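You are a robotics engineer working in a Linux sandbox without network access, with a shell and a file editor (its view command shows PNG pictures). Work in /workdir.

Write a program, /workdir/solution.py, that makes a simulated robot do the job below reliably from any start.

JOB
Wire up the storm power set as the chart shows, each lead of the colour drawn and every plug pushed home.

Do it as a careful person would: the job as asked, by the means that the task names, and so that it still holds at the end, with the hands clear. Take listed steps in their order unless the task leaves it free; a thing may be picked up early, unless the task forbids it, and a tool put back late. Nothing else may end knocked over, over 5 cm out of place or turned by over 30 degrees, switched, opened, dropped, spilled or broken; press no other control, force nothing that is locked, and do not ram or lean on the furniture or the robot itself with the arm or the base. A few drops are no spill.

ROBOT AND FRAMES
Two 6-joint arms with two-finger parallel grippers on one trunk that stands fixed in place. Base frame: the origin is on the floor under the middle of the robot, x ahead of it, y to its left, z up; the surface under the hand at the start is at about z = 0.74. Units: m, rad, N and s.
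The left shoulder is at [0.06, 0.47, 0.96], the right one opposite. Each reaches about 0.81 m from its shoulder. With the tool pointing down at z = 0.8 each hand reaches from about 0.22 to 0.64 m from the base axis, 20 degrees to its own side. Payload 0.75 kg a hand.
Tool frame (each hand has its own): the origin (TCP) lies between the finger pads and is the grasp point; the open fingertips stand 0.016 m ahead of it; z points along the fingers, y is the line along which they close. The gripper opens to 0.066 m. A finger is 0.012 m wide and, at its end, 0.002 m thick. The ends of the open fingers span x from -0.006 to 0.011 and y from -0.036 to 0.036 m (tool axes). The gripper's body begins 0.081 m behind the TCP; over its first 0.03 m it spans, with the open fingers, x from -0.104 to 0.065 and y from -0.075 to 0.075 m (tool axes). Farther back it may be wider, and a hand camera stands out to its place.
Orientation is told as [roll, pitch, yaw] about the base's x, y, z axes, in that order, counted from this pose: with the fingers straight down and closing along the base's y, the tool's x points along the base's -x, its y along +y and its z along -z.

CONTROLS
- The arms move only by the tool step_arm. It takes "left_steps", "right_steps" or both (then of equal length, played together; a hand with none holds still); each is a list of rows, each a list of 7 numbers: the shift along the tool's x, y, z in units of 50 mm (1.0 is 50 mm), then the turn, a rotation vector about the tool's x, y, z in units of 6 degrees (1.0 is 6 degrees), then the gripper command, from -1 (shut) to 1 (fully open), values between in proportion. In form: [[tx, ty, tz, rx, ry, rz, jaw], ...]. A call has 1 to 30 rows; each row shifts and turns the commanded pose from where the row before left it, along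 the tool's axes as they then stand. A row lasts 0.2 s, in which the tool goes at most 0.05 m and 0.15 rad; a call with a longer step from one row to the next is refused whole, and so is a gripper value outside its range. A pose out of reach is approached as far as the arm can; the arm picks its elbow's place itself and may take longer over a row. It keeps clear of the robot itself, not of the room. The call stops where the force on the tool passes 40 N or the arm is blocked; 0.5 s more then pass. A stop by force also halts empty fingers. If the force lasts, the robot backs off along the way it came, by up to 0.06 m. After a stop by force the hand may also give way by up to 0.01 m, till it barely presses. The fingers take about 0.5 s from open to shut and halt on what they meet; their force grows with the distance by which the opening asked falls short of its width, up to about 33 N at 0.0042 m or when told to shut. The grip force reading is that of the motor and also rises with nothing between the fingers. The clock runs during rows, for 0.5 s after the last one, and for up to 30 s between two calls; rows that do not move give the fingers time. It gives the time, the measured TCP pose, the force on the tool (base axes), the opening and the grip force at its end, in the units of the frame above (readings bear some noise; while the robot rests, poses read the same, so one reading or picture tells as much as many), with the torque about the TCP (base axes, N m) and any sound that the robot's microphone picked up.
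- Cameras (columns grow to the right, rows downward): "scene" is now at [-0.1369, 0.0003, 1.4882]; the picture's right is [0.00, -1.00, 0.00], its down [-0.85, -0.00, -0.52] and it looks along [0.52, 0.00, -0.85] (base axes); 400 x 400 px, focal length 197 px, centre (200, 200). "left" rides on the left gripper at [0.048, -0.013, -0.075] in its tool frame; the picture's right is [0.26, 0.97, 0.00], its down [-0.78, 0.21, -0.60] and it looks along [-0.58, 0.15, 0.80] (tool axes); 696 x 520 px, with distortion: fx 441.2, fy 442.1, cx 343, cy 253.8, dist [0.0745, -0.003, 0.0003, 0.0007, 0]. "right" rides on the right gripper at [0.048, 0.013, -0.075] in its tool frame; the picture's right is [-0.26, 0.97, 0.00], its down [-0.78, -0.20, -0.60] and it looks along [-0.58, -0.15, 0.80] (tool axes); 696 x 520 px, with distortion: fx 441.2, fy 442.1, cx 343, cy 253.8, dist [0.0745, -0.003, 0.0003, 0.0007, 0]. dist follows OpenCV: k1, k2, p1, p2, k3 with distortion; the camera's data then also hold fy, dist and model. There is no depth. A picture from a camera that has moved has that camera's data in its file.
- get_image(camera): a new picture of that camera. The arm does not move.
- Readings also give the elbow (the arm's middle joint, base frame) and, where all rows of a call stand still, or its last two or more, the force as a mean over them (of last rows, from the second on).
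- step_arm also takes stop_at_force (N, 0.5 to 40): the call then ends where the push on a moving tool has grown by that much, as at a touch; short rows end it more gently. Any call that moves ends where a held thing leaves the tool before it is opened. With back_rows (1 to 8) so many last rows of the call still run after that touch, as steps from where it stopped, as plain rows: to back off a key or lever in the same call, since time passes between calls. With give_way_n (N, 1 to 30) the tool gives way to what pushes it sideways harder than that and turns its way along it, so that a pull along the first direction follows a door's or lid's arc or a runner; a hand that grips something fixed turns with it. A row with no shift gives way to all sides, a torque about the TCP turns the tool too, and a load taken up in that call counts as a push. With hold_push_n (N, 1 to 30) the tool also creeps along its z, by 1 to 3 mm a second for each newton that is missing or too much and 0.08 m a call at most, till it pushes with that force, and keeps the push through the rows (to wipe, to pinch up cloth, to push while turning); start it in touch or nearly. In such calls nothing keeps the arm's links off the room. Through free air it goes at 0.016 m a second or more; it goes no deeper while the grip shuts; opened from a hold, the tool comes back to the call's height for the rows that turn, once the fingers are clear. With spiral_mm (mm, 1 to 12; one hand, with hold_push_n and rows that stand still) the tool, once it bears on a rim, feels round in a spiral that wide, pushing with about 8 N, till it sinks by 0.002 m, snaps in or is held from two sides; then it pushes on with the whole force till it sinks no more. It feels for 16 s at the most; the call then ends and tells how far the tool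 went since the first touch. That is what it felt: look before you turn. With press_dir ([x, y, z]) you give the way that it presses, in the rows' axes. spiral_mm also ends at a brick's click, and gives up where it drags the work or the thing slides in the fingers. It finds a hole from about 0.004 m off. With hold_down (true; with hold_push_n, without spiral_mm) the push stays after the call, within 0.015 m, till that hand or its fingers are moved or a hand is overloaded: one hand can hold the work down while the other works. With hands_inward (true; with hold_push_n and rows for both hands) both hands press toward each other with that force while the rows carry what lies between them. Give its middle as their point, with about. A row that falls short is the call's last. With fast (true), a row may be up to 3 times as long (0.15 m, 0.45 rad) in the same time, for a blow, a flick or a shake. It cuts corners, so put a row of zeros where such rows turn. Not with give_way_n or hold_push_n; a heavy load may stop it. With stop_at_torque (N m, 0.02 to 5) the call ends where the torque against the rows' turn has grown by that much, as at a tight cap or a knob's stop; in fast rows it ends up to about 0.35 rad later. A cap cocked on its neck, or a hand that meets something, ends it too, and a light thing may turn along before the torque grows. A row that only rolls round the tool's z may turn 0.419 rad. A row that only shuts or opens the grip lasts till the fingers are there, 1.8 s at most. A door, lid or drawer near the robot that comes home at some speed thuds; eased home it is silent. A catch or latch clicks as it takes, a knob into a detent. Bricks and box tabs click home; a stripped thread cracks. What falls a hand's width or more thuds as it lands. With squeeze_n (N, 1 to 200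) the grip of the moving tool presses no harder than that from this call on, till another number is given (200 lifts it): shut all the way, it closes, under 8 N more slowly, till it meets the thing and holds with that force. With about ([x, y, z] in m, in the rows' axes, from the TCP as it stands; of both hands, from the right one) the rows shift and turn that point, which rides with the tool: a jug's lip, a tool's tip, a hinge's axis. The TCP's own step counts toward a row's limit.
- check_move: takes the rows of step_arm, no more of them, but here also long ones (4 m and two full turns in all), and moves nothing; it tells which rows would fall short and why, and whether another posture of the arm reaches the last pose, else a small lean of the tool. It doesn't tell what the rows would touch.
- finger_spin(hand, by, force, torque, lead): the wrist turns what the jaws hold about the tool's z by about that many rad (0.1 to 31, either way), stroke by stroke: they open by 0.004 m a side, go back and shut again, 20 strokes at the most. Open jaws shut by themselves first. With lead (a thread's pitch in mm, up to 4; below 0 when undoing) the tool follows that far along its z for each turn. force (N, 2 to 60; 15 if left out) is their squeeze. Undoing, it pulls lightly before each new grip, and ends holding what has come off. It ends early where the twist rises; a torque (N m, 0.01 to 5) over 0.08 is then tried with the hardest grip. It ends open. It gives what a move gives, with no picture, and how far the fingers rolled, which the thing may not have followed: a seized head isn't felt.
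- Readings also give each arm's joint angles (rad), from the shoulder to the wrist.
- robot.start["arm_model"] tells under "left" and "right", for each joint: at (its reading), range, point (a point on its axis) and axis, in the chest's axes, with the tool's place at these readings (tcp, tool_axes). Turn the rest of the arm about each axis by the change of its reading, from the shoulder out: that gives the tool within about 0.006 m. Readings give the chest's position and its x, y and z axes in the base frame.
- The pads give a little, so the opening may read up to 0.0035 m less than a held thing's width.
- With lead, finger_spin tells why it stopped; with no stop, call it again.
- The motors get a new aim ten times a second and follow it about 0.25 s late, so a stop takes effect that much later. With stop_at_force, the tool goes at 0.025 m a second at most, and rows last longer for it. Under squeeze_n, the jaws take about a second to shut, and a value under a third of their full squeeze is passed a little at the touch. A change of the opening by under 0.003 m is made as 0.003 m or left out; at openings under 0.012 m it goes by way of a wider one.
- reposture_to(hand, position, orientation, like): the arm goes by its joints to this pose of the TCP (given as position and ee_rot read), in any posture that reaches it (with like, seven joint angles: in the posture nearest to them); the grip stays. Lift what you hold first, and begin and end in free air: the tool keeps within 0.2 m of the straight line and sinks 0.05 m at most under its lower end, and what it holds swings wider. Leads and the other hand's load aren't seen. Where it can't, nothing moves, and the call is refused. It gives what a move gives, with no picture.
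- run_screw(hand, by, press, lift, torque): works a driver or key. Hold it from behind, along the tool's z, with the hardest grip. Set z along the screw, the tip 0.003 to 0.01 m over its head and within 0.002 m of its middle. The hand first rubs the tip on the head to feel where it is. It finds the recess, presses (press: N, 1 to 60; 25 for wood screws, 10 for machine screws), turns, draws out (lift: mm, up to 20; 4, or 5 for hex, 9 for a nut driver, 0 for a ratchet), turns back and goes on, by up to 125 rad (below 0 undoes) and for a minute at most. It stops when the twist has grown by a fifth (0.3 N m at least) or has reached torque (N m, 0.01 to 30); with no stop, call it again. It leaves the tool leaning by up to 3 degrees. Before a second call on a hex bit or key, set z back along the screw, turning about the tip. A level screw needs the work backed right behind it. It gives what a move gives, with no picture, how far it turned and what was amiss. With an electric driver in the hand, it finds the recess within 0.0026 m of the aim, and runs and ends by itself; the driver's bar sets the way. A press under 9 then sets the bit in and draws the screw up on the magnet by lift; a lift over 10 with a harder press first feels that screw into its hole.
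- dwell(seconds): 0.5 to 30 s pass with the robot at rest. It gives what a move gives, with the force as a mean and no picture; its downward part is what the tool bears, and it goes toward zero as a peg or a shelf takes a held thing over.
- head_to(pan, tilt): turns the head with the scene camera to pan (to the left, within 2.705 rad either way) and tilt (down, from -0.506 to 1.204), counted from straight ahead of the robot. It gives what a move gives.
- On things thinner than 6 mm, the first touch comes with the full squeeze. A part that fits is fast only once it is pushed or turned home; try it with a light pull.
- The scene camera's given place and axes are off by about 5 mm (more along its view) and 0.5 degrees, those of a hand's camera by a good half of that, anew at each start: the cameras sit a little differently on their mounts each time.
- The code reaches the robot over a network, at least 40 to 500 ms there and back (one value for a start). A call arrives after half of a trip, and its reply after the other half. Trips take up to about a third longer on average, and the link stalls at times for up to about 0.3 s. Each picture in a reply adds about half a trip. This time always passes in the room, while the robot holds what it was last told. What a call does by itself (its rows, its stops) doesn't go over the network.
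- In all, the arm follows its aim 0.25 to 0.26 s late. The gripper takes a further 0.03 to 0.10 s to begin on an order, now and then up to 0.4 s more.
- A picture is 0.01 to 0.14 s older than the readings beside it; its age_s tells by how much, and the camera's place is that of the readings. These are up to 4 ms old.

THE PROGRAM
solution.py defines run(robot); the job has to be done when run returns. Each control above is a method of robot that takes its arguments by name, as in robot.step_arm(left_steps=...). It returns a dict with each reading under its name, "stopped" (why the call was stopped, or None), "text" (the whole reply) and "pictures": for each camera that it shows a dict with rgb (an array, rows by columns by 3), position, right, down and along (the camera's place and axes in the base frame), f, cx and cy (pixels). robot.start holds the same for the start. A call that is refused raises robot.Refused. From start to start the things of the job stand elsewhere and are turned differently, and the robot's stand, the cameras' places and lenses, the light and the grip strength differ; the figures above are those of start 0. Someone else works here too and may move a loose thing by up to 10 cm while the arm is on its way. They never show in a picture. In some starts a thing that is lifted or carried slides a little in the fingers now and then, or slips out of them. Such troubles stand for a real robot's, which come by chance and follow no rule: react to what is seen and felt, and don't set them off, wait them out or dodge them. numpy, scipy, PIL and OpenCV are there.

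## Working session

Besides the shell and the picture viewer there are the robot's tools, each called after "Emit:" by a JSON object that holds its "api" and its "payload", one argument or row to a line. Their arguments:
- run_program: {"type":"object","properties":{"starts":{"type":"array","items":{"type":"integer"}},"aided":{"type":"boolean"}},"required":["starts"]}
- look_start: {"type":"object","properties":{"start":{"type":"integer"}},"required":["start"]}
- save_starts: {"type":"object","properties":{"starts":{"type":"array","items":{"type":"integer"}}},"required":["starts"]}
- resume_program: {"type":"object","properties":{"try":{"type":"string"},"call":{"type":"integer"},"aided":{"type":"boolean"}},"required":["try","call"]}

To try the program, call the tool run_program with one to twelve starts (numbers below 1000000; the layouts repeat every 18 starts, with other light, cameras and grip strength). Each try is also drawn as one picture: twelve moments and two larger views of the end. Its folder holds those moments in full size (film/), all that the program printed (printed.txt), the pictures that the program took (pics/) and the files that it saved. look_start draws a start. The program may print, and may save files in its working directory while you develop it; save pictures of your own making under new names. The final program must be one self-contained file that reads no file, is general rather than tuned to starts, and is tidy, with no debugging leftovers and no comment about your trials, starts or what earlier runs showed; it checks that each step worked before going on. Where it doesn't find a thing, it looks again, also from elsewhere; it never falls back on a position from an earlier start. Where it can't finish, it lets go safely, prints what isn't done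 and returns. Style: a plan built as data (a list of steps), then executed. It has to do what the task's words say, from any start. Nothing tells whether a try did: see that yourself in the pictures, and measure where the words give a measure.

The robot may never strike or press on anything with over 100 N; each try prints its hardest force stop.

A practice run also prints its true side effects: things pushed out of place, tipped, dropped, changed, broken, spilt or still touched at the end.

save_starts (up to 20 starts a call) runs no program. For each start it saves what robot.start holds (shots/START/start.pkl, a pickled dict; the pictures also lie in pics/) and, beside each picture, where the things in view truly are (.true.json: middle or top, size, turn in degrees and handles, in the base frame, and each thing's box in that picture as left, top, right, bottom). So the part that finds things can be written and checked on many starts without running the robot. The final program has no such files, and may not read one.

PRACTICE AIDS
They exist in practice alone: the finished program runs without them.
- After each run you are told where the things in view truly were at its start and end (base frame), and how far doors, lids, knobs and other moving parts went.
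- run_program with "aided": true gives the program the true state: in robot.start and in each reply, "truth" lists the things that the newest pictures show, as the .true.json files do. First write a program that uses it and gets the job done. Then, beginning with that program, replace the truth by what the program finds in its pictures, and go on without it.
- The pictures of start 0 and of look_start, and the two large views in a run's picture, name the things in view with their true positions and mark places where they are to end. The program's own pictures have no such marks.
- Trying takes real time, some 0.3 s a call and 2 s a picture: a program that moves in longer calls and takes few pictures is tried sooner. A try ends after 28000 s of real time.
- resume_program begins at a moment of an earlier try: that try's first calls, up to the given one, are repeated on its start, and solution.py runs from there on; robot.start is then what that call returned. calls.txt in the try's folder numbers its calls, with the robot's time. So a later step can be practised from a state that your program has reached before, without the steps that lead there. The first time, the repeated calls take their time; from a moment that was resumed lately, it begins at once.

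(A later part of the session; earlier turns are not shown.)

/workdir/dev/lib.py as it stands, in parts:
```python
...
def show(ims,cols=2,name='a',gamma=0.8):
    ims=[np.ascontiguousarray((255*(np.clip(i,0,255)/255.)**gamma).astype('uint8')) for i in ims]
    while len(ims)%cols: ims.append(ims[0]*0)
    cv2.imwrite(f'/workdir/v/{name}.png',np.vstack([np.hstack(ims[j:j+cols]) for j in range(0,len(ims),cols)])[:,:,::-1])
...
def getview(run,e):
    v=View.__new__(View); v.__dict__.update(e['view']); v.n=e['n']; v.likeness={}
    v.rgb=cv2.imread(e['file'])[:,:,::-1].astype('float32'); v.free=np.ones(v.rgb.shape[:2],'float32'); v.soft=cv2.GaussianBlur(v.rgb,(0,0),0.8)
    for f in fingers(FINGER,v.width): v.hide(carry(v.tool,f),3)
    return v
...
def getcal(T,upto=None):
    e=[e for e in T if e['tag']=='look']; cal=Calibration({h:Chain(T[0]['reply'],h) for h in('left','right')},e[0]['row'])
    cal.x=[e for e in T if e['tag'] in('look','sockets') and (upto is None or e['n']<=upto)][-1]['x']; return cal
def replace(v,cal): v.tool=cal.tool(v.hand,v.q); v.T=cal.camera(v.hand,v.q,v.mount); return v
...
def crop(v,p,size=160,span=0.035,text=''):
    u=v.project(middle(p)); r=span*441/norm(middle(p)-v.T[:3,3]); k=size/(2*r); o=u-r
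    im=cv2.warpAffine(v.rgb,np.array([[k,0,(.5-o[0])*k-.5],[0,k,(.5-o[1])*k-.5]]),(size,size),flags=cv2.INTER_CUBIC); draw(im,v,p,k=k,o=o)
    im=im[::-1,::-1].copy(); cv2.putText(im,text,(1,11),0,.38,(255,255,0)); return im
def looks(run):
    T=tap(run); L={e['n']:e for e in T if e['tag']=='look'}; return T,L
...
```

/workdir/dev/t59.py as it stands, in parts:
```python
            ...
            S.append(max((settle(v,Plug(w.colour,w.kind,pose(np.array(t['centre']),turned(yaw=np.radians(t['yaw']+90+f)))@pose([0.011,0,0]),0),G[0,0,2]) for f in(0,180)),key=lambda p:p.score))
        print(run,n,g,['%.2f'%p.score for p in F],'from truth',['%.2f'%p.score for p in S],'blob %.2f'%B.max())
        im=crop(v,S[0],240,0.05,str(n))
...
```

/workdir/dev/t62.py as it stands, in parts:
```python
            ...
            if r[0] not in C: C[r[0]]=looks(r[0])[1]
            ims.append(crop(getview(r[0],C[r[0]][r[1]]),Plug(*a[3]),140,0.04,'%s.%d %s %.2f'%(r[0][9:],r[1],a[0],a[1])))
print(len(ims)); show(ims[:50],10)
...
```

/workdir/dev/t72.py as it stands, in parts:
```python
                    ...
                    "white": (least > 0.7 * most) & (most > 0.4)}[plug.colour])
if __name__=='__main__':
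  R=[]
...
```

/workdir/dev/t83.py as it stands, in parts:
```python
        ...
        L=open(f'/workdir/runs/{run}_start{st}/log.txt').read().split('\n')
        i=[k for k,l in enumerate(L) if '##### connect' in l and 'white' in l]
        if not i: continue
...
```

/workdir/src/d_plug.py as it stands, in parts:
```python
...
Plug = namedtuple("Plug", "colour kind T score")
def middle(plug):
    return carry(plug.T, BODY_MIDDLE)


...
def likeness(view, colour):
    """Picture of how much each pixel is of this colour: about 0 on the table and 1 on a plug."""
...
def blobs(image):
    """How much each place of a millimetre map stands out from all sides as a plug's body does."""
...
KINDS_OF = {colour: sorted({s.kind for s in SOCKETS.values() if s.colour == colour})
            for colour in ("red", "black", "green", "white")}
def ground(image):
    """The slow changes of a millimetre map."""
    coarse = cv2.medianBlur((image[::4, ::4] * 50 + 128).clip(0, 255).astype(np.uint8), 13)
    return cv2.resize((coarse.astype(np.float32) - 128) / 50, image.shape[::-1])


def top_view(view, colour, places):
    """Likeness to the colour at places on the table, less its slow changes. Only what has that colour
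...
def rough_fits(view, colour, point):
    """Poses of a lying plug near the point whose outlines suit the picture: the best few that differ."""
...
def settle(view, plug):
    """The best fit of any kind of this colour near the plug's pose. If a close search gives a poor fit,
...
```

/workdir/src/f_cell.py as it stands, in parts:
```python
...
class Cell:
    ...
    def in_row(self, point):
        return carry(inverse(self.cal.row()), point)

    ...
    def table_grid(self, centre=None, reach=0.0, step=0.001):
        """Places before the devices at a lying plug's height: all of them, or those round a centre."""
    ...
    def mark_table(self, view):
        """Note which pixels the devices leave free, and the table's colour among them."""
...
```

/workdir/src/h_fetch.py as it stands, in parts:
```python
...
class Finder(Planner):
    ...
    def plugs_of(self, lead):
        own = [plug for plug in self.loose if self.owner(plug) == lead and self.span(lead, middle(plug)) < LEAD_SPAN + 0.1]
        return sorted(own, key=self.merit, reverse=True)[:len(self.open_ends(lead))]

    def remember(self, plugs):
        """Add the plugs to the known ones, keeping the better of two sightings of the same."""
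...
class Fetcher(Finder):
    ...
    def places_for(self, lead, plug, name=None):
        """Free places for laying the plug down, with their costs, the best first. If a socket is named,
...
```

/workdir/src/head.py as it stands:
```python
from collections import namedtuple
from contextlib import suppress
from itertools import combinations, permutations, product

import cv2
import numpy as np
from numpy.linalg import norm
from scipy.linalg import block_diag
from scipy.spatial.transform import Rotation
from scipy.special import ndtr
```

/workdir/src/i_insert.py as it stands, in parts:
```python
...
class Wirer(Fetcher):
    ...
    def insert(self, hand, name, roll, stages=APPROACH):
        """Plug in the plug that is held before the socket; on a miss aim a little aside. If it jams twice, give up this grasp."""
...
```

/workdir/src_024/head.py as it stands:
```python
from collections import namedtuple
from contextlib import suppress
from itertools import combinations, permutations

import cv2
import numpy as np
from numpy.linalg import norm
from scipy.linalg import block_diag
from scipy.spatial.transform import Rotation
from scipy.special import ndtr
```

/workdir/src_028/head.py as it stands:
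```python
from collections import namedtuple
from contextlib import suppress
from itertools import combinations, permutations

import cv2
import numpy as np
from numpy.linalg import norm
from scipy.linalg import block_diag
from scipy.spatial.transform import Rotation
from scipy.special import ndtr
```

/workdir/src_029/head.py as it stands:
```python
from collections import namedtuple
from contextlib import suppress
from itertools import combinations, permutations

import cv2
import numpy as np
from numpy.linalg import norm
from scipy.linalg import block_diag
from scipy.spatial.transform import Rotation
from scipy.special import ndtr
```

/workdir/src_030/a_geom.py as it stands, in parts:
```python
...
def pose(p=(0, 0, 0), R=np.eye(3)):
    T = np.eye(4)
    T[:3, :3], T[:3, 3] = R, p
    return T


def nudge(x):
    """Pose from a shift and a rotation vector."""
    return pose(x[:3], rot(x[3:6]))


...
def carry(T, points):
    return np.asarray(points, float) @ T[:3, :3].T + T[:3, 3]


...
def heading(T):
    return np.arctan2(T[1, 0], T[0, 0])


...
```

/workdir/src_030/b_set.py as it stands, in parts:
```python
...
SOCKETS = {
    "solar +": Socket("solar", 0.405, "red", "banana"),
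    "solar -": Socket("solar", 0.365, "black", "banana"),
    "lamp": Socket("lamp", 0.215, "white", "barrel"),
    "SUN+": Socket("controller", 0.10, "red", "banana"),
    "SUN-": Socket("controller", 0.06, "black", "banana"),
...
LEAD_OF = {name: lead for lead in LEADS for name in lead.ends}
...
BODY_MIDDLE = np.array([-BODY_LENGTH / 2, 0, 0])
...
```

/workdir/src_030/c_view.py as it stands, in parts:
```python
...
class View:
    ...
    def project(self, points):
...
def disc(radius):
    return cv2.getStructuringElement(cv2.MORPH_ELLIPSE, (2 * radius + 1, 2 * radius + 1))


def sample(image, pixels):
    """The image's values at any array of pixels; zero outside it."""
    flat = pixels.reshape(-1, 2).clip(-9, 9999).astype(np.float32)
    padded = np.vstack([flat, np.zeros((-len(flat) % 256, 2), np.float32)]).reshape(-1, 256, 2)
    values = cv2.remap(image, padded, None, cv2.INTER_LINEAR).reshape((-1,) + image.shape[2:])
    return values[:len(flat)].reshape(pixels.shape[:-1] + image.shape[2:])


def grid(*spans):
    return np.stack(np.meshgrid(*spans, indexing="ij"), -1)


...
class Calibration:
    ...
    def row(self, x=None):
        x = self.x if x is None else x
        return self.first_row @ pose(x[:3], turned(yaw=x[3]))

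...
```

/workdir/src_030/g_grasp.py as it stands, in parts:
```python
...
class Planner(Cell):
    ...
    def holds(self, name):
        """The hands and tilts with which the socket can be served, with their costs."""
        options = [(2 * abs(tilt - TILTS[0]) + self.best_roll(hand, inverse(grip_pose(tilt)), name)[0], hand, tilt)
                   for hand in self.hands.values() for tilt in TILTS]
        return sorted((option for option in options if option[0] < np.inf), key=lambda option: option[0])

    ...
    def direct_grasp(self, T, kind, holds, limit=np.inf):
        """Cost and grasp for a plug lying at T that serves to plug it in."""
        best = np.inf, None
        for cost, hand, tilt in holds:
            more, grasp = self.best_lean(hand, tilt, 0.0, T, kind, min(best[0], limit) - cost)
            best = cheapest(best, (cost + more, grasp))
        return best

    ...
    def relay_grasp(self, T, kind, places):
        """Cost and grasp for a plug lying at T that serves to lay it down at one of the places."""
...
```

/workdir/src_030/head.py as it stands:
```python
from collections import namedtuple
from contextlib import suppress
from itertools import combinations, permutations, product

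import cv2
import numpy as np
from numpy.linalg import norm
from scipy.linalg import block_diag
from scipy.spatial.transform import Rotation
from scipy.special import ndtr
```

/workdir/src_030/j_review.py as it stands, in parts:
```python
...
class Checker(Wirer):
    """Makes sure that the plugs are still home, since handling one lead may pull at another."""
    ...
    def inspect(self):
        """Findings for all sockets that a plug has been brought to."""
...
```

```bash
cd /workdir; cat src/e_hand.py; cat dev/e10.py; cat dev/tap.py
```

```text
# ---------------------------------------------------------------- moving an arm

class Trouble(Exception):
    """A step didn't work as meant."""


class Stuck(Trouble):
    """A plug can't be taken where it lies."""


class Hand:
    """One arm, moved along paths of joint angles. Sag and friction leave each joint short of its
    aim by an amount that depends on the way it last went; that is added in advance."""

    FULL, LIGHT, TIGHT = 0.066, 0.009, 0.005
    STIFFNESS = np.array([170, 300, 400, 82, 200, 13])
    SAG = 1e-3 * np.array([0, -22.7, -6.8, -0.8, 0, 1])
    FRICTION = 1e-3 * np.array([2.4, 18.3, 7.5, 1.5, 3.5, 2.5])

    def __init__(self, robot, name):
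        self.robot, self.name, self.side = robot, name, 1 if name == "left" else -1
        self.chain = Chain(robot.start, name)
        self.way, self.bias = np.ones(6), np.zeros(6)
        self.opening, self.adrift, self.snapped, self.pops = self.FULL, True, False, 0
        self.grasp = self.held = None
        self.grips = 0
        self.take(robot.start)
        self.aim = self.q.copy()

    def take(self, reply):
        self.reply = reply
        read = pose(reply[self.name + "_position"], turned(*reply[self.name + "_ee_rot"]) @ DOWN)
        self.q = self.chain.refine(read, np.array(reply[self.name + "_joint angles"])[JOINTS], 1, 1e-3)
        self.width = reply[self.name + "_grip_width"]
        heard = str(reply.get("heard"))
        if "snap" in heard or "pop" in heard:
            self.snapped = heard.rfind("snap") > heard.rfind("pop")
        self.pops += heard.count("pop")
        if reply.get("heard") and heard != "snap": say("HEARD", heard)  #D
        self.force = np.array(reply.get(self.name + "_mean force", reply[self.name + "_contact_force"]))

    def anchor(self, q):
        """Go to q by an absolute command, so that the aim is known exactly again."""
        T = self.chain.forward(q)
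        angles = Rotation.from_matrix(T[:3, :3] @ DOWN).as_euler("xyz")
        try:
            self.take(self.robot.reposture_to(hand=self.name, position=T[:3, 3].tolist(),
                                              orientation=angles.tolist(), like=np.insert(q, 2, 0).tolist()))
        except self.robot.Refused:
            return
        self.adrift = bool(self.reply["stopped"]) or np.abs(self.q - q).max() > 0.1
        self.aim, self.bias = self.q.copy() if self.adrift else q.copy(), np.zeros(6)

    def play(self, aims, pace=1.0, rest=1, **options):
        """Send the aims as rows, then rest for some rows. Raises Trouble where the arm is stopped."""
        rows, now, jaw = [], self.chain.forward(self.aim), 2 * self.opening / self.FULL - 1
        for aim in aims:
            arc = [self.chain.forward(q) for q in np.linspace(self.aim, aim, 5)]
            span = 4 * np.max([[norm(d[:3]) / 0.044, norm(d[3:]) / 0.13] for d in map(gap, arc[1:], arc)])
            count = int(max(span, np.abs(aim - self.aim).max() / 0.14) / pace) + 1
            for q in np.linspace(self.aim, aim, count + 1)[1:]:
                then = self.chain.forward(q)
                step, now = inverse(now) @ then, then
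                rows.append([*(step[:3, 3] / 0.05).tolist(), *np.degrees(rotvec(step[:3, :3]) / 6).tolist(), jaw])
            self.aim = np.array(aim)
        rows += [[0, 0, 0, 0, 0, 0, jaw]] * rest
        for first in range(0, len(rows), 30):
            try:
                self.take(self.robot.step_arm(**{self.name + "_steps": rows[first:first + 30]}, **options))
            except self.robot.Refused as refusal:
                self.reply = dict(self.reply, stopped=str(refusal))
            short = any("out of reach" in key for key in self.reply)
            if self.reply["stopped"] or short:
                self.aim, self.adrift = self.aim_for(self.q, 0), True
                raise Trouble(f"the {self.name} arm stopped: {self.reply['stopped'] or 'out of reach'}")

    def aim_for(self, q, way):
        """The aim that leaves the joints at q when they come from that way. The shoulder's load grows with the reach."""
        load = np.ones(6)
        load[1] = norm((self.chain.forward(q)[:3, 3] - self.chain.points[1])[:2]) / 0.45
        return q + self.bias + load * (self.SAG + way * self.FRICTION)

    def follow(self, path, pace=1.0, learn=0.5):
        """Move through the joint angles of the path, and learn that share of the miss at its end."""
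        aims, before = [], self.q
        for before, q in zip([self.q] + path, path):
            way = np.where(abs(q - before) > 0.0008, np.sign(q - before), self.way)
            if np.any(way != self.way):
                aims.append(self.aim_for(before, way))
            self.way = way
            aims.append(self.aim_for(q, way))
        self.play(aims, pace)
        note("follow", hand=self.name, path=path, q=self.q, aim=self.aim, before=before, way=self.way, bias=self.bias.copy(), learn=learn)  #D
        driven = ((self.q - before) * self.way > 0.001) | (abs(path[-1] - before) > 0.003)
        self.bias += learn * np.where(driven, path[-1] - self.q, 0).clip(-0.02, 0.02)

    def press(self, q, force, lever):
        """Aim past q by what makes the soft joints exert the force at that lever from the TCP."""
        torques = self.chain.forward(q, True)[1].T @ np.r_[force, cross(lever, force)]
        self.play([self.aim_for(q, self.way) + torques / self.STIFFNESS], pace=0.2, rest=2)

    def ease(self, q):
        """Aim so that the arm, standing near q, neither pushes nor pulls."""
        self.play([self.aim_for(q, 0)], pace=0.3)

    def grip(self, opening, **options):
        self.opening = min(opening, self.FULL)
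        self.grips += 1
        self.play([], rest=3, **options)

    def holds_plug(self):
        return self.opening <= self.LIGHT and self.width > 0.0102




import re as _re
FROM=('030_start126',462)
def run(robot):
    src,n=FROM; T=[]
    with open('/workdir/runs/%s/tap.pkl'%src,'rb') as f:
        while True:
            try: T.append(_pk.load(f))
            except Exception: break
    now=dict(robot.start); robot=Tap(robot); CAP[0]=now['clock']+200
    robot.start=dict(T[0]['reply']); w=Checker(robot)
    last={}
    for e in T:
        if e['tag']=='call' and e['n']<=n: last.update(e['reply'])
    last.update(now); last['heard']=None
    for h in w.hands.values():
        h.take(last); h.aim=h.aim_for(h.q,0); h.adrift=True
    w.cal=Calibration({k:h.chain for k,h in w.hands.items()},[e for e in T if e['tag']=='look'][-1]['row'])
    w.cal.x=[e for e in T if e['tag'] in('look','sockets') and e['n']<=n][-1]['x']; w.cal.add=lambda *a:None
    for l in open('/workdir/runs/%s/log.txt'%src):
        m=_re.match(r'\[(\d+)\]\s+in (.*)',l)
        if m and int(m[1])<=n: w.plugged.add(m[2].strip())
    w.last_seen[LEAD_OF['FAN']]=carry(w.cal.row(),[-0.036,0.096,-0.033])
    attempt(w,'recover')
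    attempt(w,'connect',LEAD_OF['FAN'])
import pickle as _pk, time as _tm
_N=[0]
def _put(o):
    with open('tap.pkl','ab') as f: _pk.dump(o,f)
def note(tag,**k):
    if 'view' in k: k['view']={a:b for a,b in vars(k['view']).items() if a not in('rgb','soft','free','table','likeness')}
    _put(dict(tag=tag,n=_N[0],**k))
def say(*a):
    with open('log.txt','a') as f: print('[%d]'%_N[0],*a,file=f)
np.set_printoptions(precision=2,suppress=True,linewidth=200)
CAP=[1500]
class TimeUp(Exception): pass
class Tap:
    clock=0
    def __init__(s,r):
        s.r=r; s.start=r.start; s.Refused=r.Refused; s.truth=r.start.get('truth'); note('start',reply={k:v for k,v in r.start.items() if k!='pictures'})
    def __getattr__(s,m):
        def f(**k):
            if s.clock>CAP[0]: raise TimeUp()
            try: r=getattr(s.r,m)(**k)
            except s.Refused as e: say('REFUSED',m,e); raise
            s.clock=r.get('clock',s.clock); _N[0]+=1; s.truth=r.get('truth',s.truth)
            note('call',m=m,k=k,reply={a:b for a,b in r.items() if a!='pictures'},cpu=_tm.process_time()); return r
        return f
```

```bash
cd /workdir/dev; cat > v7.py <<'E'
# top-down mosaic of the survey pictures
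from lib import *
ims=[]; st=float(os.environ.get('S',0.0014))
for run in sys.argv[1:]:
    run=run.replace('s','_start'); T,L=looks(run)
    end=min([int(l[1:l.index(']')]) for l in open(f'/workdir/runs/{run}/log.txt') if '##### connect' in l])
    ns=sorted({e['n'] for e in T if e['tag']=='found' and e['n']<=end}); cal=getcal(T,end)
    P=carry(cal.row(),grid(np.arange(0.02,-0.33,-st),np.arange(0.54,-0.54,-st),[-0.037])[:,:,0])
    acc=np.zeros(P.shape); best=np.zeros(P.shape[:2])
    for n in ns:
        v=replace(getview(run,L[n]),cal); u=v.project(P); w=(sample(v.free,u)>0.99)/norm(P-v.T[:3,3],axis=-1)
        m=w>best; acc[m]=sample(v.rgb,u)[m]; best[m]=w[m]
    cv2.putText(acc,'%s L%d'%(run,int(run.split('start')[1])%18),(2,14),0,.5,(255,255,0))
    for s in SOCKETS.values(): cv2.circle(acc,(int((0.54-s.y)/st),int(0.02/st)),3,(0,255,255),-1)
    ims.append(acc)
show(ims,2)
E
rm -f ../v/a.png; python3 v7.py 033s144 030s127 033s146 033s147 033s148 033s149 033s150 033s151 033s152 030s135
```

```text
(no output)
```

View /workdir/v/a.png

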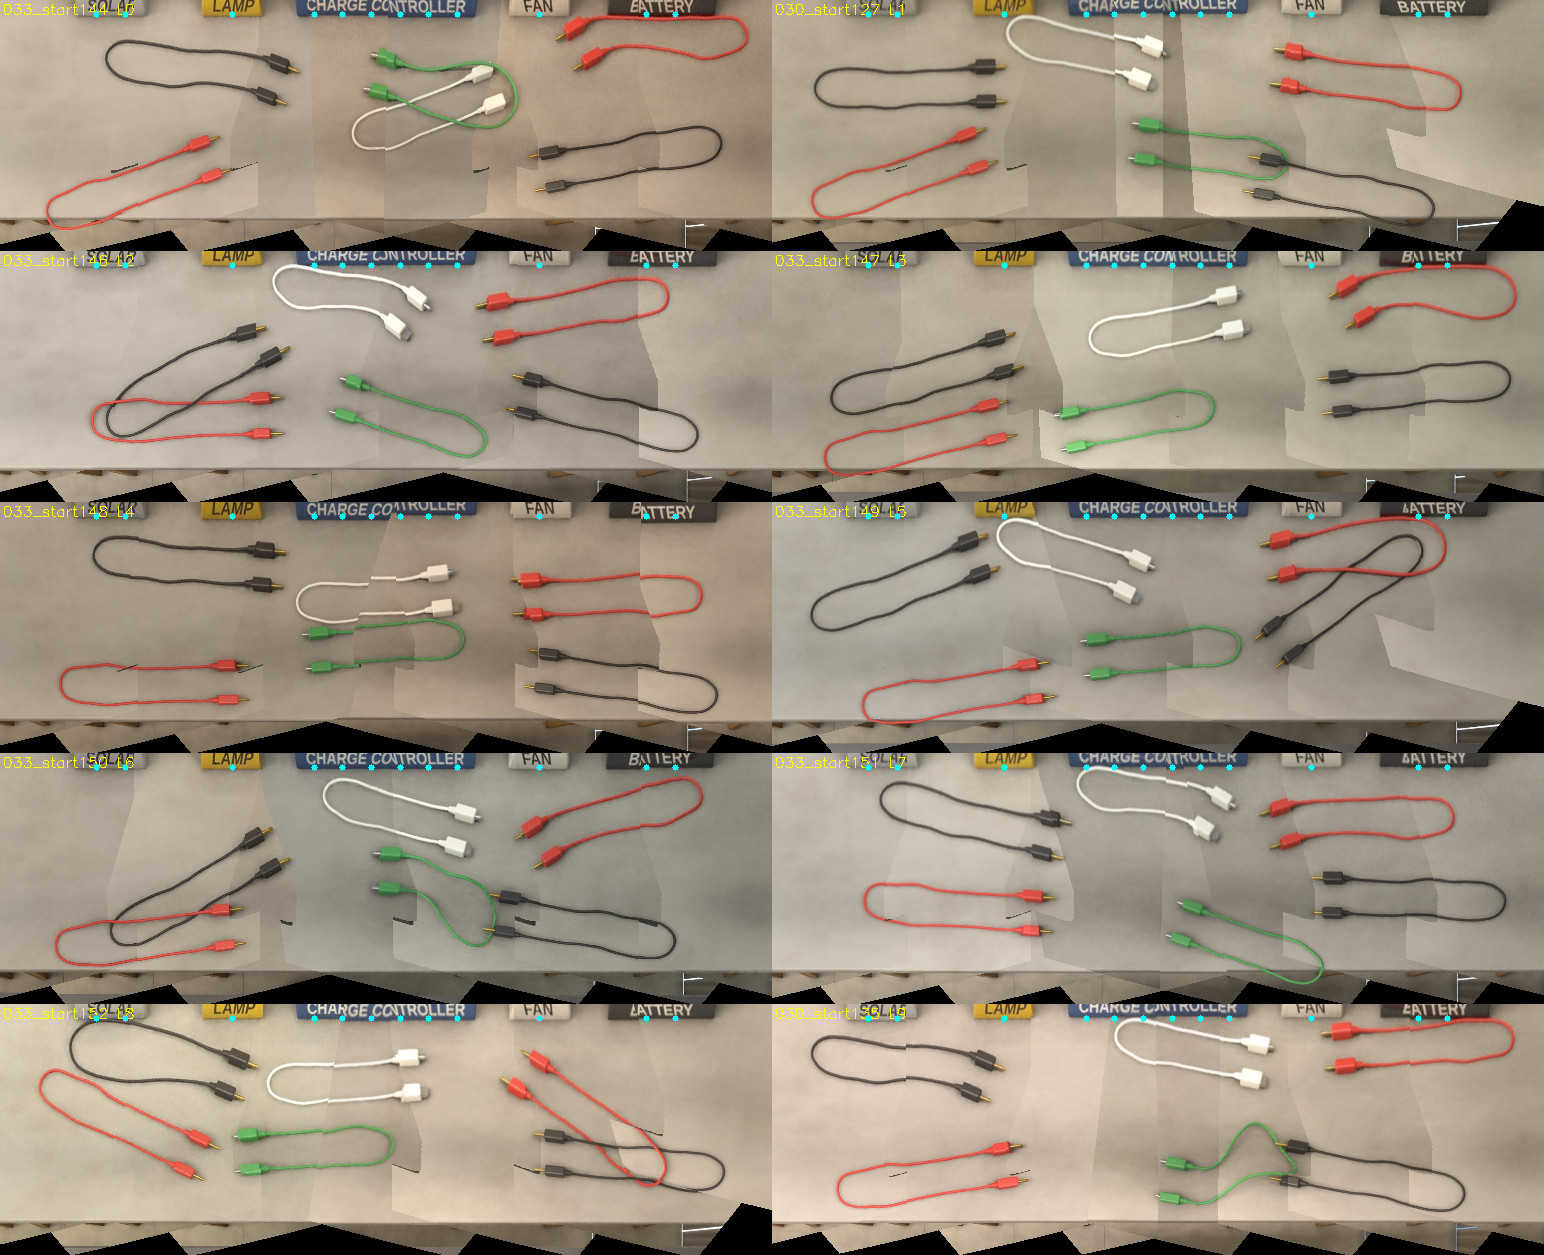

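```bash
cd /workdir/dev; rm -f ../v/a.png; python3 v7.py 033s154 030s137 033s156 033s157 030s122 030s123 033s160 030s125
```

```text
(no output)
```

View /workdir/v/a.png

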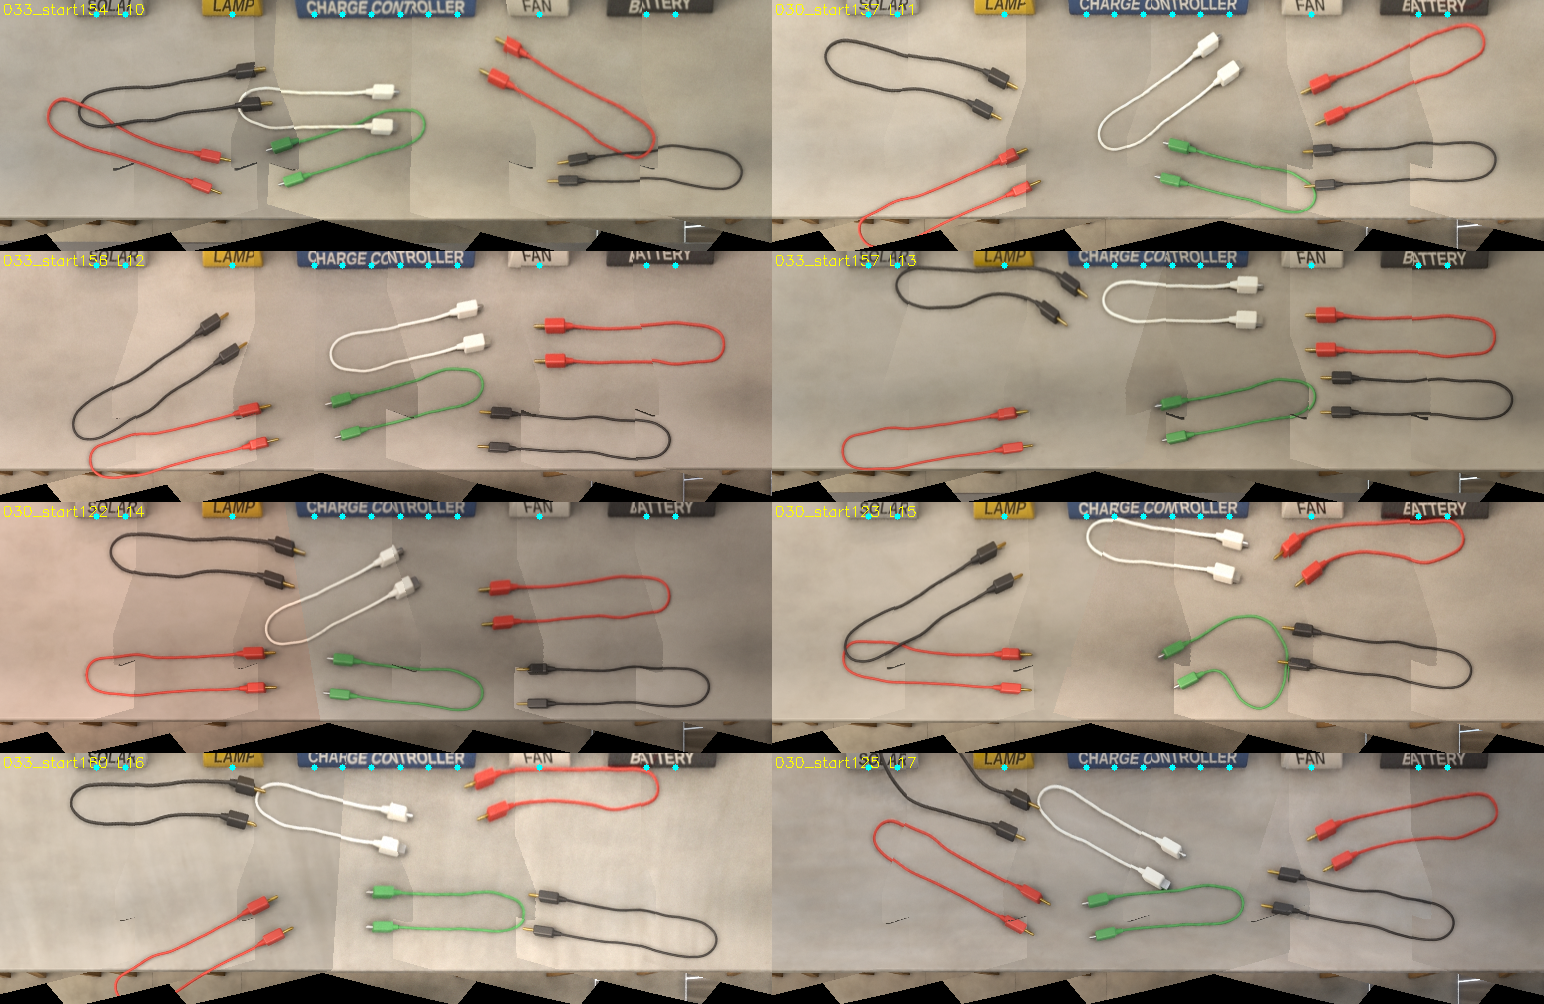

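```bash
cd /workdir; cp -r src src_033; cd dev; cat > t84.py <<'E'
# barrel first: costs in all layouts; which lead lies on top
from lib import *
RUNS='033s144 030s127 033s146 033s147 033s148 033s149 033s150 033s151 033s152 030s135 033s154 030s137 033s156 033s157 030s122 030s123 033s160 030s125'.split()
class R:
    def __init__(s,st): s.start=st
def setup(run):
    run=run.replace('s','_start'); T,L=looks(run)
    end=min([int(l[1:l.index(']')]) for l in open(f'/workdir/runs/{run}/log.txt') if '##### connect' in l])
    w=Checker(R(T[0]['reply'])); w.cal=getcal(T,end)
    ns=sorted({e['n'] for e in T if e['tag']=='found' and e['n']<=end})
    for e in T:
        if e['tag']=='found' and e['n']<=end: w.remember([Plug(*p) for p in e['plugs']])
    return run,T,L,w,ns
def say(*a): pass
def note(*a,**k): pass
if __name__=='__main__':
  for r in RUNS:
    run,T,L,w,ns=setup(r); lead=LEAD_OF['lamp']; w.plugged={'SUN+','SUN-','solar +','solar -'}
    o=[]
    for p in sorted(w.plugs_of(lead),key=lambda p:p.kind):
        name='lamp' if p.kind=='barrel' else 'LAMP'; holds=w.holds(name)
        c,g=w.direct_grasp(p.T,p.kind,holds); m,g2=w.relay_grasp(p.T,p.kind,w.places_for(lead,p,name))
        f=lambda g: g and (g.hand.name,np.round(g[1:],2))
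        o.append('%s %s %d direct %.1f %s relay %.1f %s'%(p.kind,(w.in_row(middle(p))[:2]*1e3).round(),np.degrees(heading(p.T)),c,f(g),m,f(g2)))
    print('L%d'%(int(run.split('start')[1])%18),o[0],'| usb',o[1].split('direct')[1][:5],flush=True)
E
python3 t84.py
```

```text
L0 barrel [ -82. -134.] -68 direct inf None relay 0.0 ('right', array([0.2, 0. , 0. ])) | usb  3.3 
L1 barrel [-52.   7.] -114 direct 2.0 ('left', array([0.27, 0.1 , 0.3 ])) relay 0.3 ('left', array([0. , 0.1, 0. ])) | usb  0.2 
L2 barrel [-51. -44.] -128 direct 2.8 ('left', array([0.27, 0.3 , 0.3 ])) relay 0.4 ('right', array([0.4 , 0.  , 3.14])) | usb  0.3 
L3 barrel [-45. -96.] -79 direct inf None relay 0.1 ('right', array([0.2, 0. , 0. ])) | usb  0.0 
L4 barrel [-79. -74.] -82 direct inf None relay 0.0 ('right', array([0.2, 0. , 0. ])) | usb  0.0 
L5 barrel [-64.  27.] -117 direct 1.8 ('left', array([0.27, 0.1 , 0.  ])) relay 0.1 ('right', array([0., 0., 0.])) | usb  0.8 
L6 barrel [ -67. -111.] -107 direct 1.3 ('right', array([0.27, 0.1 , 0.  ])) relay 0.1 ('right', array([0., 0., 0.])) | usb  0.0 
L7 barrel [-47. -91.] -120 direct inf None relay 0.2 ('right', array([-0.2,  0. ,  0. ])) | usb  1.5 
L8 barrel [-59. -32.] -86 direct 1.1 ('left', array([0.5, 0.2, 0. ])) relay 0.1 ('right', array([0., 0., 0.])) | usb  0.0 
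L9 usb [ -69. -118.] -101 direct 3.1 ('left', array([0.64, 0.45, 0.3 ])) relay 0.1 ('right', array([-0.2,  0. ,  0. ])) | usb  3.1 
L10 barrel [-110.    5.] -90 direct 0.4 ('left', array([0.57, 0.  , 0.  ])) relay 0.0 ('right', array([0.2, 0. , 0. ])) | usb  0.0 
L11 barrel [-47. -71.] -55 direct 0.6 ('left', array([0.64, 0.  , 0.  ])) relay 0.4 ('left', array([0.6, 0.1, 0. ])) | usb  0.6 
L12 barrel [ -64. -113.] -77 direct inf None relay 0.3 ('right', array([0., 0., 0.])) | usb  0.0 
L13 barrel [ -30. -124.] -91 direct 2.2 ('right', array([0.43, 0.3 , 0.  ])) relay 1.0 ('right', array([0.2, 0.3, 0. ])) | usb  0.2 
L14 barrel [-58.  -4.] -64 direct 3.2 ('left', array([ 0.64,  0.45, -0.3 ])) relay 0.1 ('right', array([0., 0., 0.])) | usb  0.0 
L15 barrel [ -36. -104.] -104 direct inf None relay 0.9 ('right', array([0. , 0.2, 0. ])) | usb  0.2 
L16 barrel [-66. -16.] -102 direct 2.3 ('left', array([0.64, 0.3 , 0.3 ])) relay 0.1 ('right', array([0., 0., 0.])) | usb  0.3 
L17 barrel [-117.  -23.] -121 direct 0.8 ('left', array([0.5, 0. , 0. ])) relay 0.0 ('left', array([0.2, 0. , 0. ])) | usb  0.0 
```

```bash
cd /workdir/dev; cat > t85.py <<'E'
from t84 import *
def colour_maps(view, places):
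    pixels = view.project(places - [0, 0, 0.004])
    shown = sample(view.free * view.table, pixels) > 0.9
    layers = {name: np.where(shown, sample(likeness(view, name), pixels), 0) for name in KINDS_OF}
    layers = {name: (layer - ground(layer)).clip(0, 0.7) / 0.7 for name, layer in layers.items()}
    layers["black"] = layers["black"] - np.maximum(layers["red"], layers["green"])
    return shown, layers
def crossings(view, places):
    masks = {name: cv2.morphologyEx((layer > 0.7).astype(np.uint8), cv2.MORPH_OPEN, disc(1)) for name, layer in colour_maps(view, places)[1].items()}
    gaps = {name: cv2.morphologyEx(mask, cv2.MORPH_CLOSE, disc(9)) > mask for name, mask in masks.items()}
    return {(a, b): (masks[a] > 0) & gaps[b] for a, b in permutations(masks, 2)}, masks
from collections import Counter
ims=[]
for r in RUNS:
    run,T,L,w,ns=setup(r); C=Counter(); P=w.table_grid(); Y=w.in_row(P)[...,1]; t=time.time()
    for n in ns:
        v=replace(getview(run,L[n]),w.cal); w.mark_table(v)
        cr,masks=crossings(v,P)
        for (a,b),m in cr.items():
            for s in (1,-1):
                k=(m&(Y*s>0)).sum()
                if k: C[a[0]+'/'+b[0]+('' if {a,b}=={'white','green'} else '+' if s>0 else '-')]+=int(k)
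    print('L%d'%(int(run.split('start')[1])%18),{k:v for k,v in C.items() if v>8},'%.1f'%(time.time()-t),flush=True)
E
python3 t85.py
```

```text
L0 {'b/w-': 12, 'g/w': 30, 'w/b-': 130, 'r/b+': 31} 3.2
L1 {'g/b+': 14, 'g/b-': 50, 'g/w': 9, 'w/b-': 43} 2.4
L2 {'b/w-': 62, 'w/b-': 40, 'r/b+': 48} 2.5
L3 {'r/b+': 49, 'b/w-': 12, 'g/w': 43, 'w/b-': 30} 2.3
L4 {'b/w-': 31, 'g/w': 31, 'w/b-': 16} 2.4
L5 {'r/b-': 76, 'w/b-': 68, 'b/w-': 19} 2.5
L6 {'w/b+': 15, 'r/b+': 79, 'b/w-': 39, 'g/b-': 58, 'w/b-': 121} 2.2
L7 {'g/b-': 116, 'g/w': 17, 'w/b-': 47} 1.9
L8 {'w/b+': 17, 'w/b-': 56, 'r/b-': 62} 1.8
L9 {'b/g-': 47, 'b/w-': 61, 'g/b-': 73, 'g/w': 29, 'w/b-': 62} 2.0
L10 {'r/b+': 26, 'w/b-': 89, 'r/b-': 48} 1.8
L11 {'g/b-': 34, 'w/b-': 39, 'r/b+': 29, 'g/w': 15} 1.9
L12 {'r/b+': 15} 1.9
L13 {'b/w-': 41, 'w/b-': 97} 1.6
L14 {'r/w+': 42, 'b/w-': 12, 'g/w': 20} 1.9
L15 {'b/r+': 15, 'g/b-': 36, 'w/b-': 9, 'g/w': 46} 1.7
L16 {'w/b+': 15, 'w/b-': 39} 1.6
L17 {'w/b-': 52} 1.6
```

```bash
cd /workdir/dev; cat > t86.py <<'E'
from t84 import *
ims=[]
for a in sys.argv[1:]:
    run,ns=a.split(':'); run=run.replace('s','_start'); T,L=looks(run)
    for n in map(int,ns.split(',')):
        n=max(m for m in L if m<=n); v=getview(run,L[n]); w=Checker(R(T[0]['reply'])); w.cal=getcal(T,n); w.mark_table(v)
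        e=[e for e in T if e['n']==n and e['tag']=='found'][0]; want=Plug(*e['wanted']); col=want.colour
        places=w.table_grid(middle(want),0.05); best=blobs(top_view(v,col,places)); i,j=np.unravel_index(best.argmax(),best.shape)
        res={}
        for seed in (np.r_[middle(want)[:2],places[0,0,2]],places[::2,::2][i,j]):
          for g in rough_fits(v,col,seed):
            for tag,d in dict(flat=[0]*6,roll=[0,0,0.002,0.78,0,0],nose=[0,0,0.004,0,0.3,0],both=[0,0,0.005,0.78,0.3,0],up=[0,0,0.004,0,-0.3,0]).items():
                f=settle(v,g._replace(T=g.T@pose(BODY_MIDDLE)@nudge(np.array(d,float))@pose(-BODY_MIDDLE)))
                if tag not in res or f.score>res[tag].score: res[tag]=f
        print(run,n,'blob %.2f'%best.max(),{k:'%.2f %s %d'%(f.score,f.kind[:3],np.degrees(heading(f.T))) for k,f in res.items()})
        ims+=[crop(v,f,200,text='%d %s %.2f'%(n,k,f.score)) for k,f in res.items()]
show(ims,10)
E
rm -f ../v/a.png; python3 t86.py 033s156:241,244,309,311,315,354 033s152:468,483,519,549 033s144:487 033s149:380
```

```text
033_start156 241 blob 0.85 {'flat': '0.71 bar 176', 'roll': '0.51 usb -177', 'nose': '0.63 bar -2', 'both': '0.43 usb -167', 'up': '0.73 bar 177'}
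033_start156 244 blob 0.88 {'flat': '0.72 bar 0', 'roll': '0.84 bar -3', 'nose': '0.77 bar -1', 'both': '0.82 bar -3', 'up': '0.65 bar 0'}
033_start156 309 blob 0.87 {'flat': '0.59 usb -10', 'roll': '0.75 bar -9', 'nose': '0.65 usb -7', 'both': '0.63 bar -7', 'up': '0.46 usb -12'}
033_start156 311 blob 0.87 {'flat': '0.48 bar 6', 'roll': '0.68 bar 172', 'nose': '0.55 bar 0', 'both': '0.58 usb 172', 'up': '0.61 usb 171'}
033_start156 315 blob 0.86 {'flat': '0.51 usb -11', 'roll': '0.58 usb 171', 'nose': '0.53 usb -7', 'both': '0.82 bar -7', 'up': '0.51 usb -170'}
033_start156 354 blob 0.50 {'flat': '0.74 bar 36', 'roll': '0.76 bar 36', 'nose': '0.71 bar 36', 'both': '0.74 bar 36', 'up': '0.69 bar 36'}
033_start152 468 blob 0.75 {'flat': '0.88 ban -28', 'roll': '0.88 ban -28', 'nose': '0.87 ban -28', 'both': '0.70 ban -29', 'up': '0.61 ban -25'}
033_start152 483 blob 0.78 {'flat': '0.90 ban -39', 'roll': '0.89 ban -39', 'nose': '0.81 ban -39', 'both': '0.68 ban -38', 'up': '0.72 ban -40'}
033_start152 519 blob 0.78 {'flat': '0.79 ban -32', 'roll': '0.93 ban -33', 'nose': '0.77 ban -33', 'both': '0.93 ban -33', 'up': '0.72 ban -31'}
033_start152 549 blob 0.83 {'flat': '0.82 ban -56', 'roll': '0.93 ban -56', 'nose': '0.77 ban -56', 'both': '0.74 ban -57', 'up': '0.79 ban -56'}
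033_start144 487 blob 0.91 {'flat': '0.34 bar 78', 'roll': '0.33 bar 81', 'nose': '0.20 bar 85', 'both': '0.28 bar -69', 'up': '0.36 bar 81'}
033_start149 380 blob 0.10 {'flat': '0.12 usb -168', 'roll': '0.10 usb -162', 'nose': '0.20 bar -3', 'both': '0.18 bar -6', 'up': '0.17 usb -175'}
```

View /workdir/v/a.png

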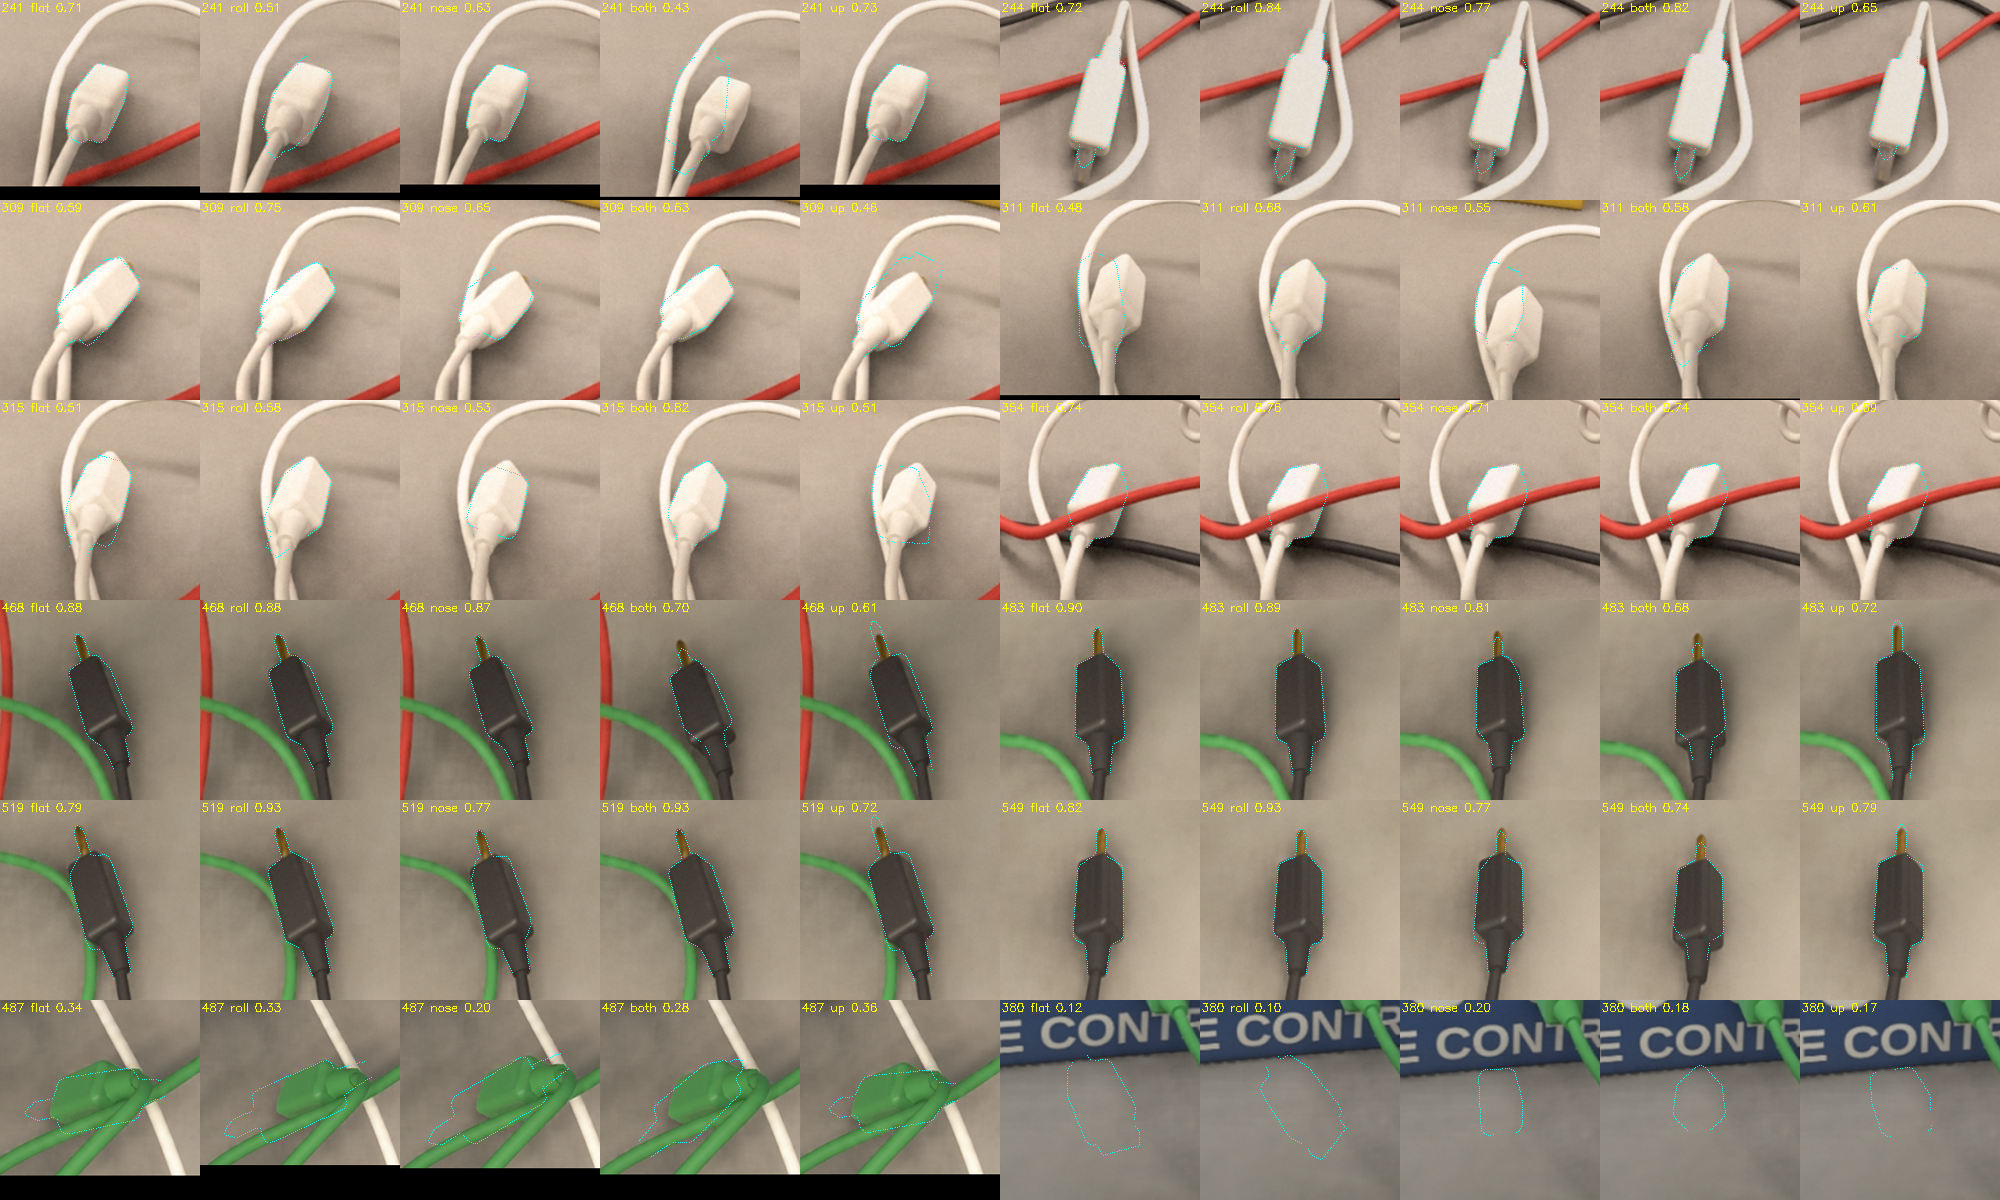

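```bash
cd /workdir; python3 - <<'E'
import sys; sys.path.insert(0,'dev'); from sub import *
import inspect,sub as S; print(inspect.getsource(S))
E
cat dev/t39.py | head -40
```

```text
def sub(f,a,b):
    f='/workdir/src/'+f if '/' not in f else f
    s=open(f).read(); assert s.count(a)==1,(f,a,s.count(a)); open(f,'w').write(s.replace(a,b))
def between(f,a,b,new):
    f='/workdir/src/'+f if '/' not in f else f
    s=open(f).read(); assert s.count(a)==1,(f,a,s.count(a)); i=s.index(a); j=len(s) if b is None else s.index(b,i+1); open(f,'w').write(s[:i]+new+s[j:])

# insertion table
import re,sys,glob,numpy as np
np.set_printoptions(precision=1,suppress=True,linewidth=200)
def vec(s): return [np.array([float(x) for x in m.split()]) for m in re.findall(r'\[([-\d\. e+]+)\]',s)]
for f in sorted(glob.glob(f'/workdir/runs/{sys.argv[1]}_start*/log.txt')):
    st=f.split('start')[1].split('/')[0]; k=0; cur=None; out=[]
    for l in open(f):
        if not l.startswith('['): continue
        n=int(l[1:l.index(']')]); l=l[l.index(']')+1:]
        if l.startswith('   for'): name=l.split('for ')[1].split(' cost')[0]; roll=l.split('roll ')[1].strip(); k=0
        if l.startswith(' near'): hand=l.split()[1][0]; tilt=vec(l)[0][0]
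        if l.startswith('   held'): hs=l.split()[1]; ss='-'
        if l.startswith('   socket'): ss=l.split()[1]
        if l.startswith('   enter'): k+=1; cur=[st,n,name,hand,tilt,roll,k,hs,ss,vec(l)[0][1:],[]]
        if cur and l.startswith('   push'): cur[-1].append((l.split()[1],vec(l)[0][0]))
        if cur and (l.startswith('   in ') or 'MISSED' in l or 'TROUBLE' in l):
            res='ok' if l.startswith('   in ') else 'MISS' if 'MISS' in l else 'TROUBLE'
            if len(sys.argv)>2 and (res!='ok' or sys.argv[2]=='all'): print(*cur[:-1],' '.join('%s:%.0f'%p for p in cur[-1]),res)
            out.append(res[0] if k>1 else ' '+res[0]); cur=None
    print('==',st,''.join(out))
```

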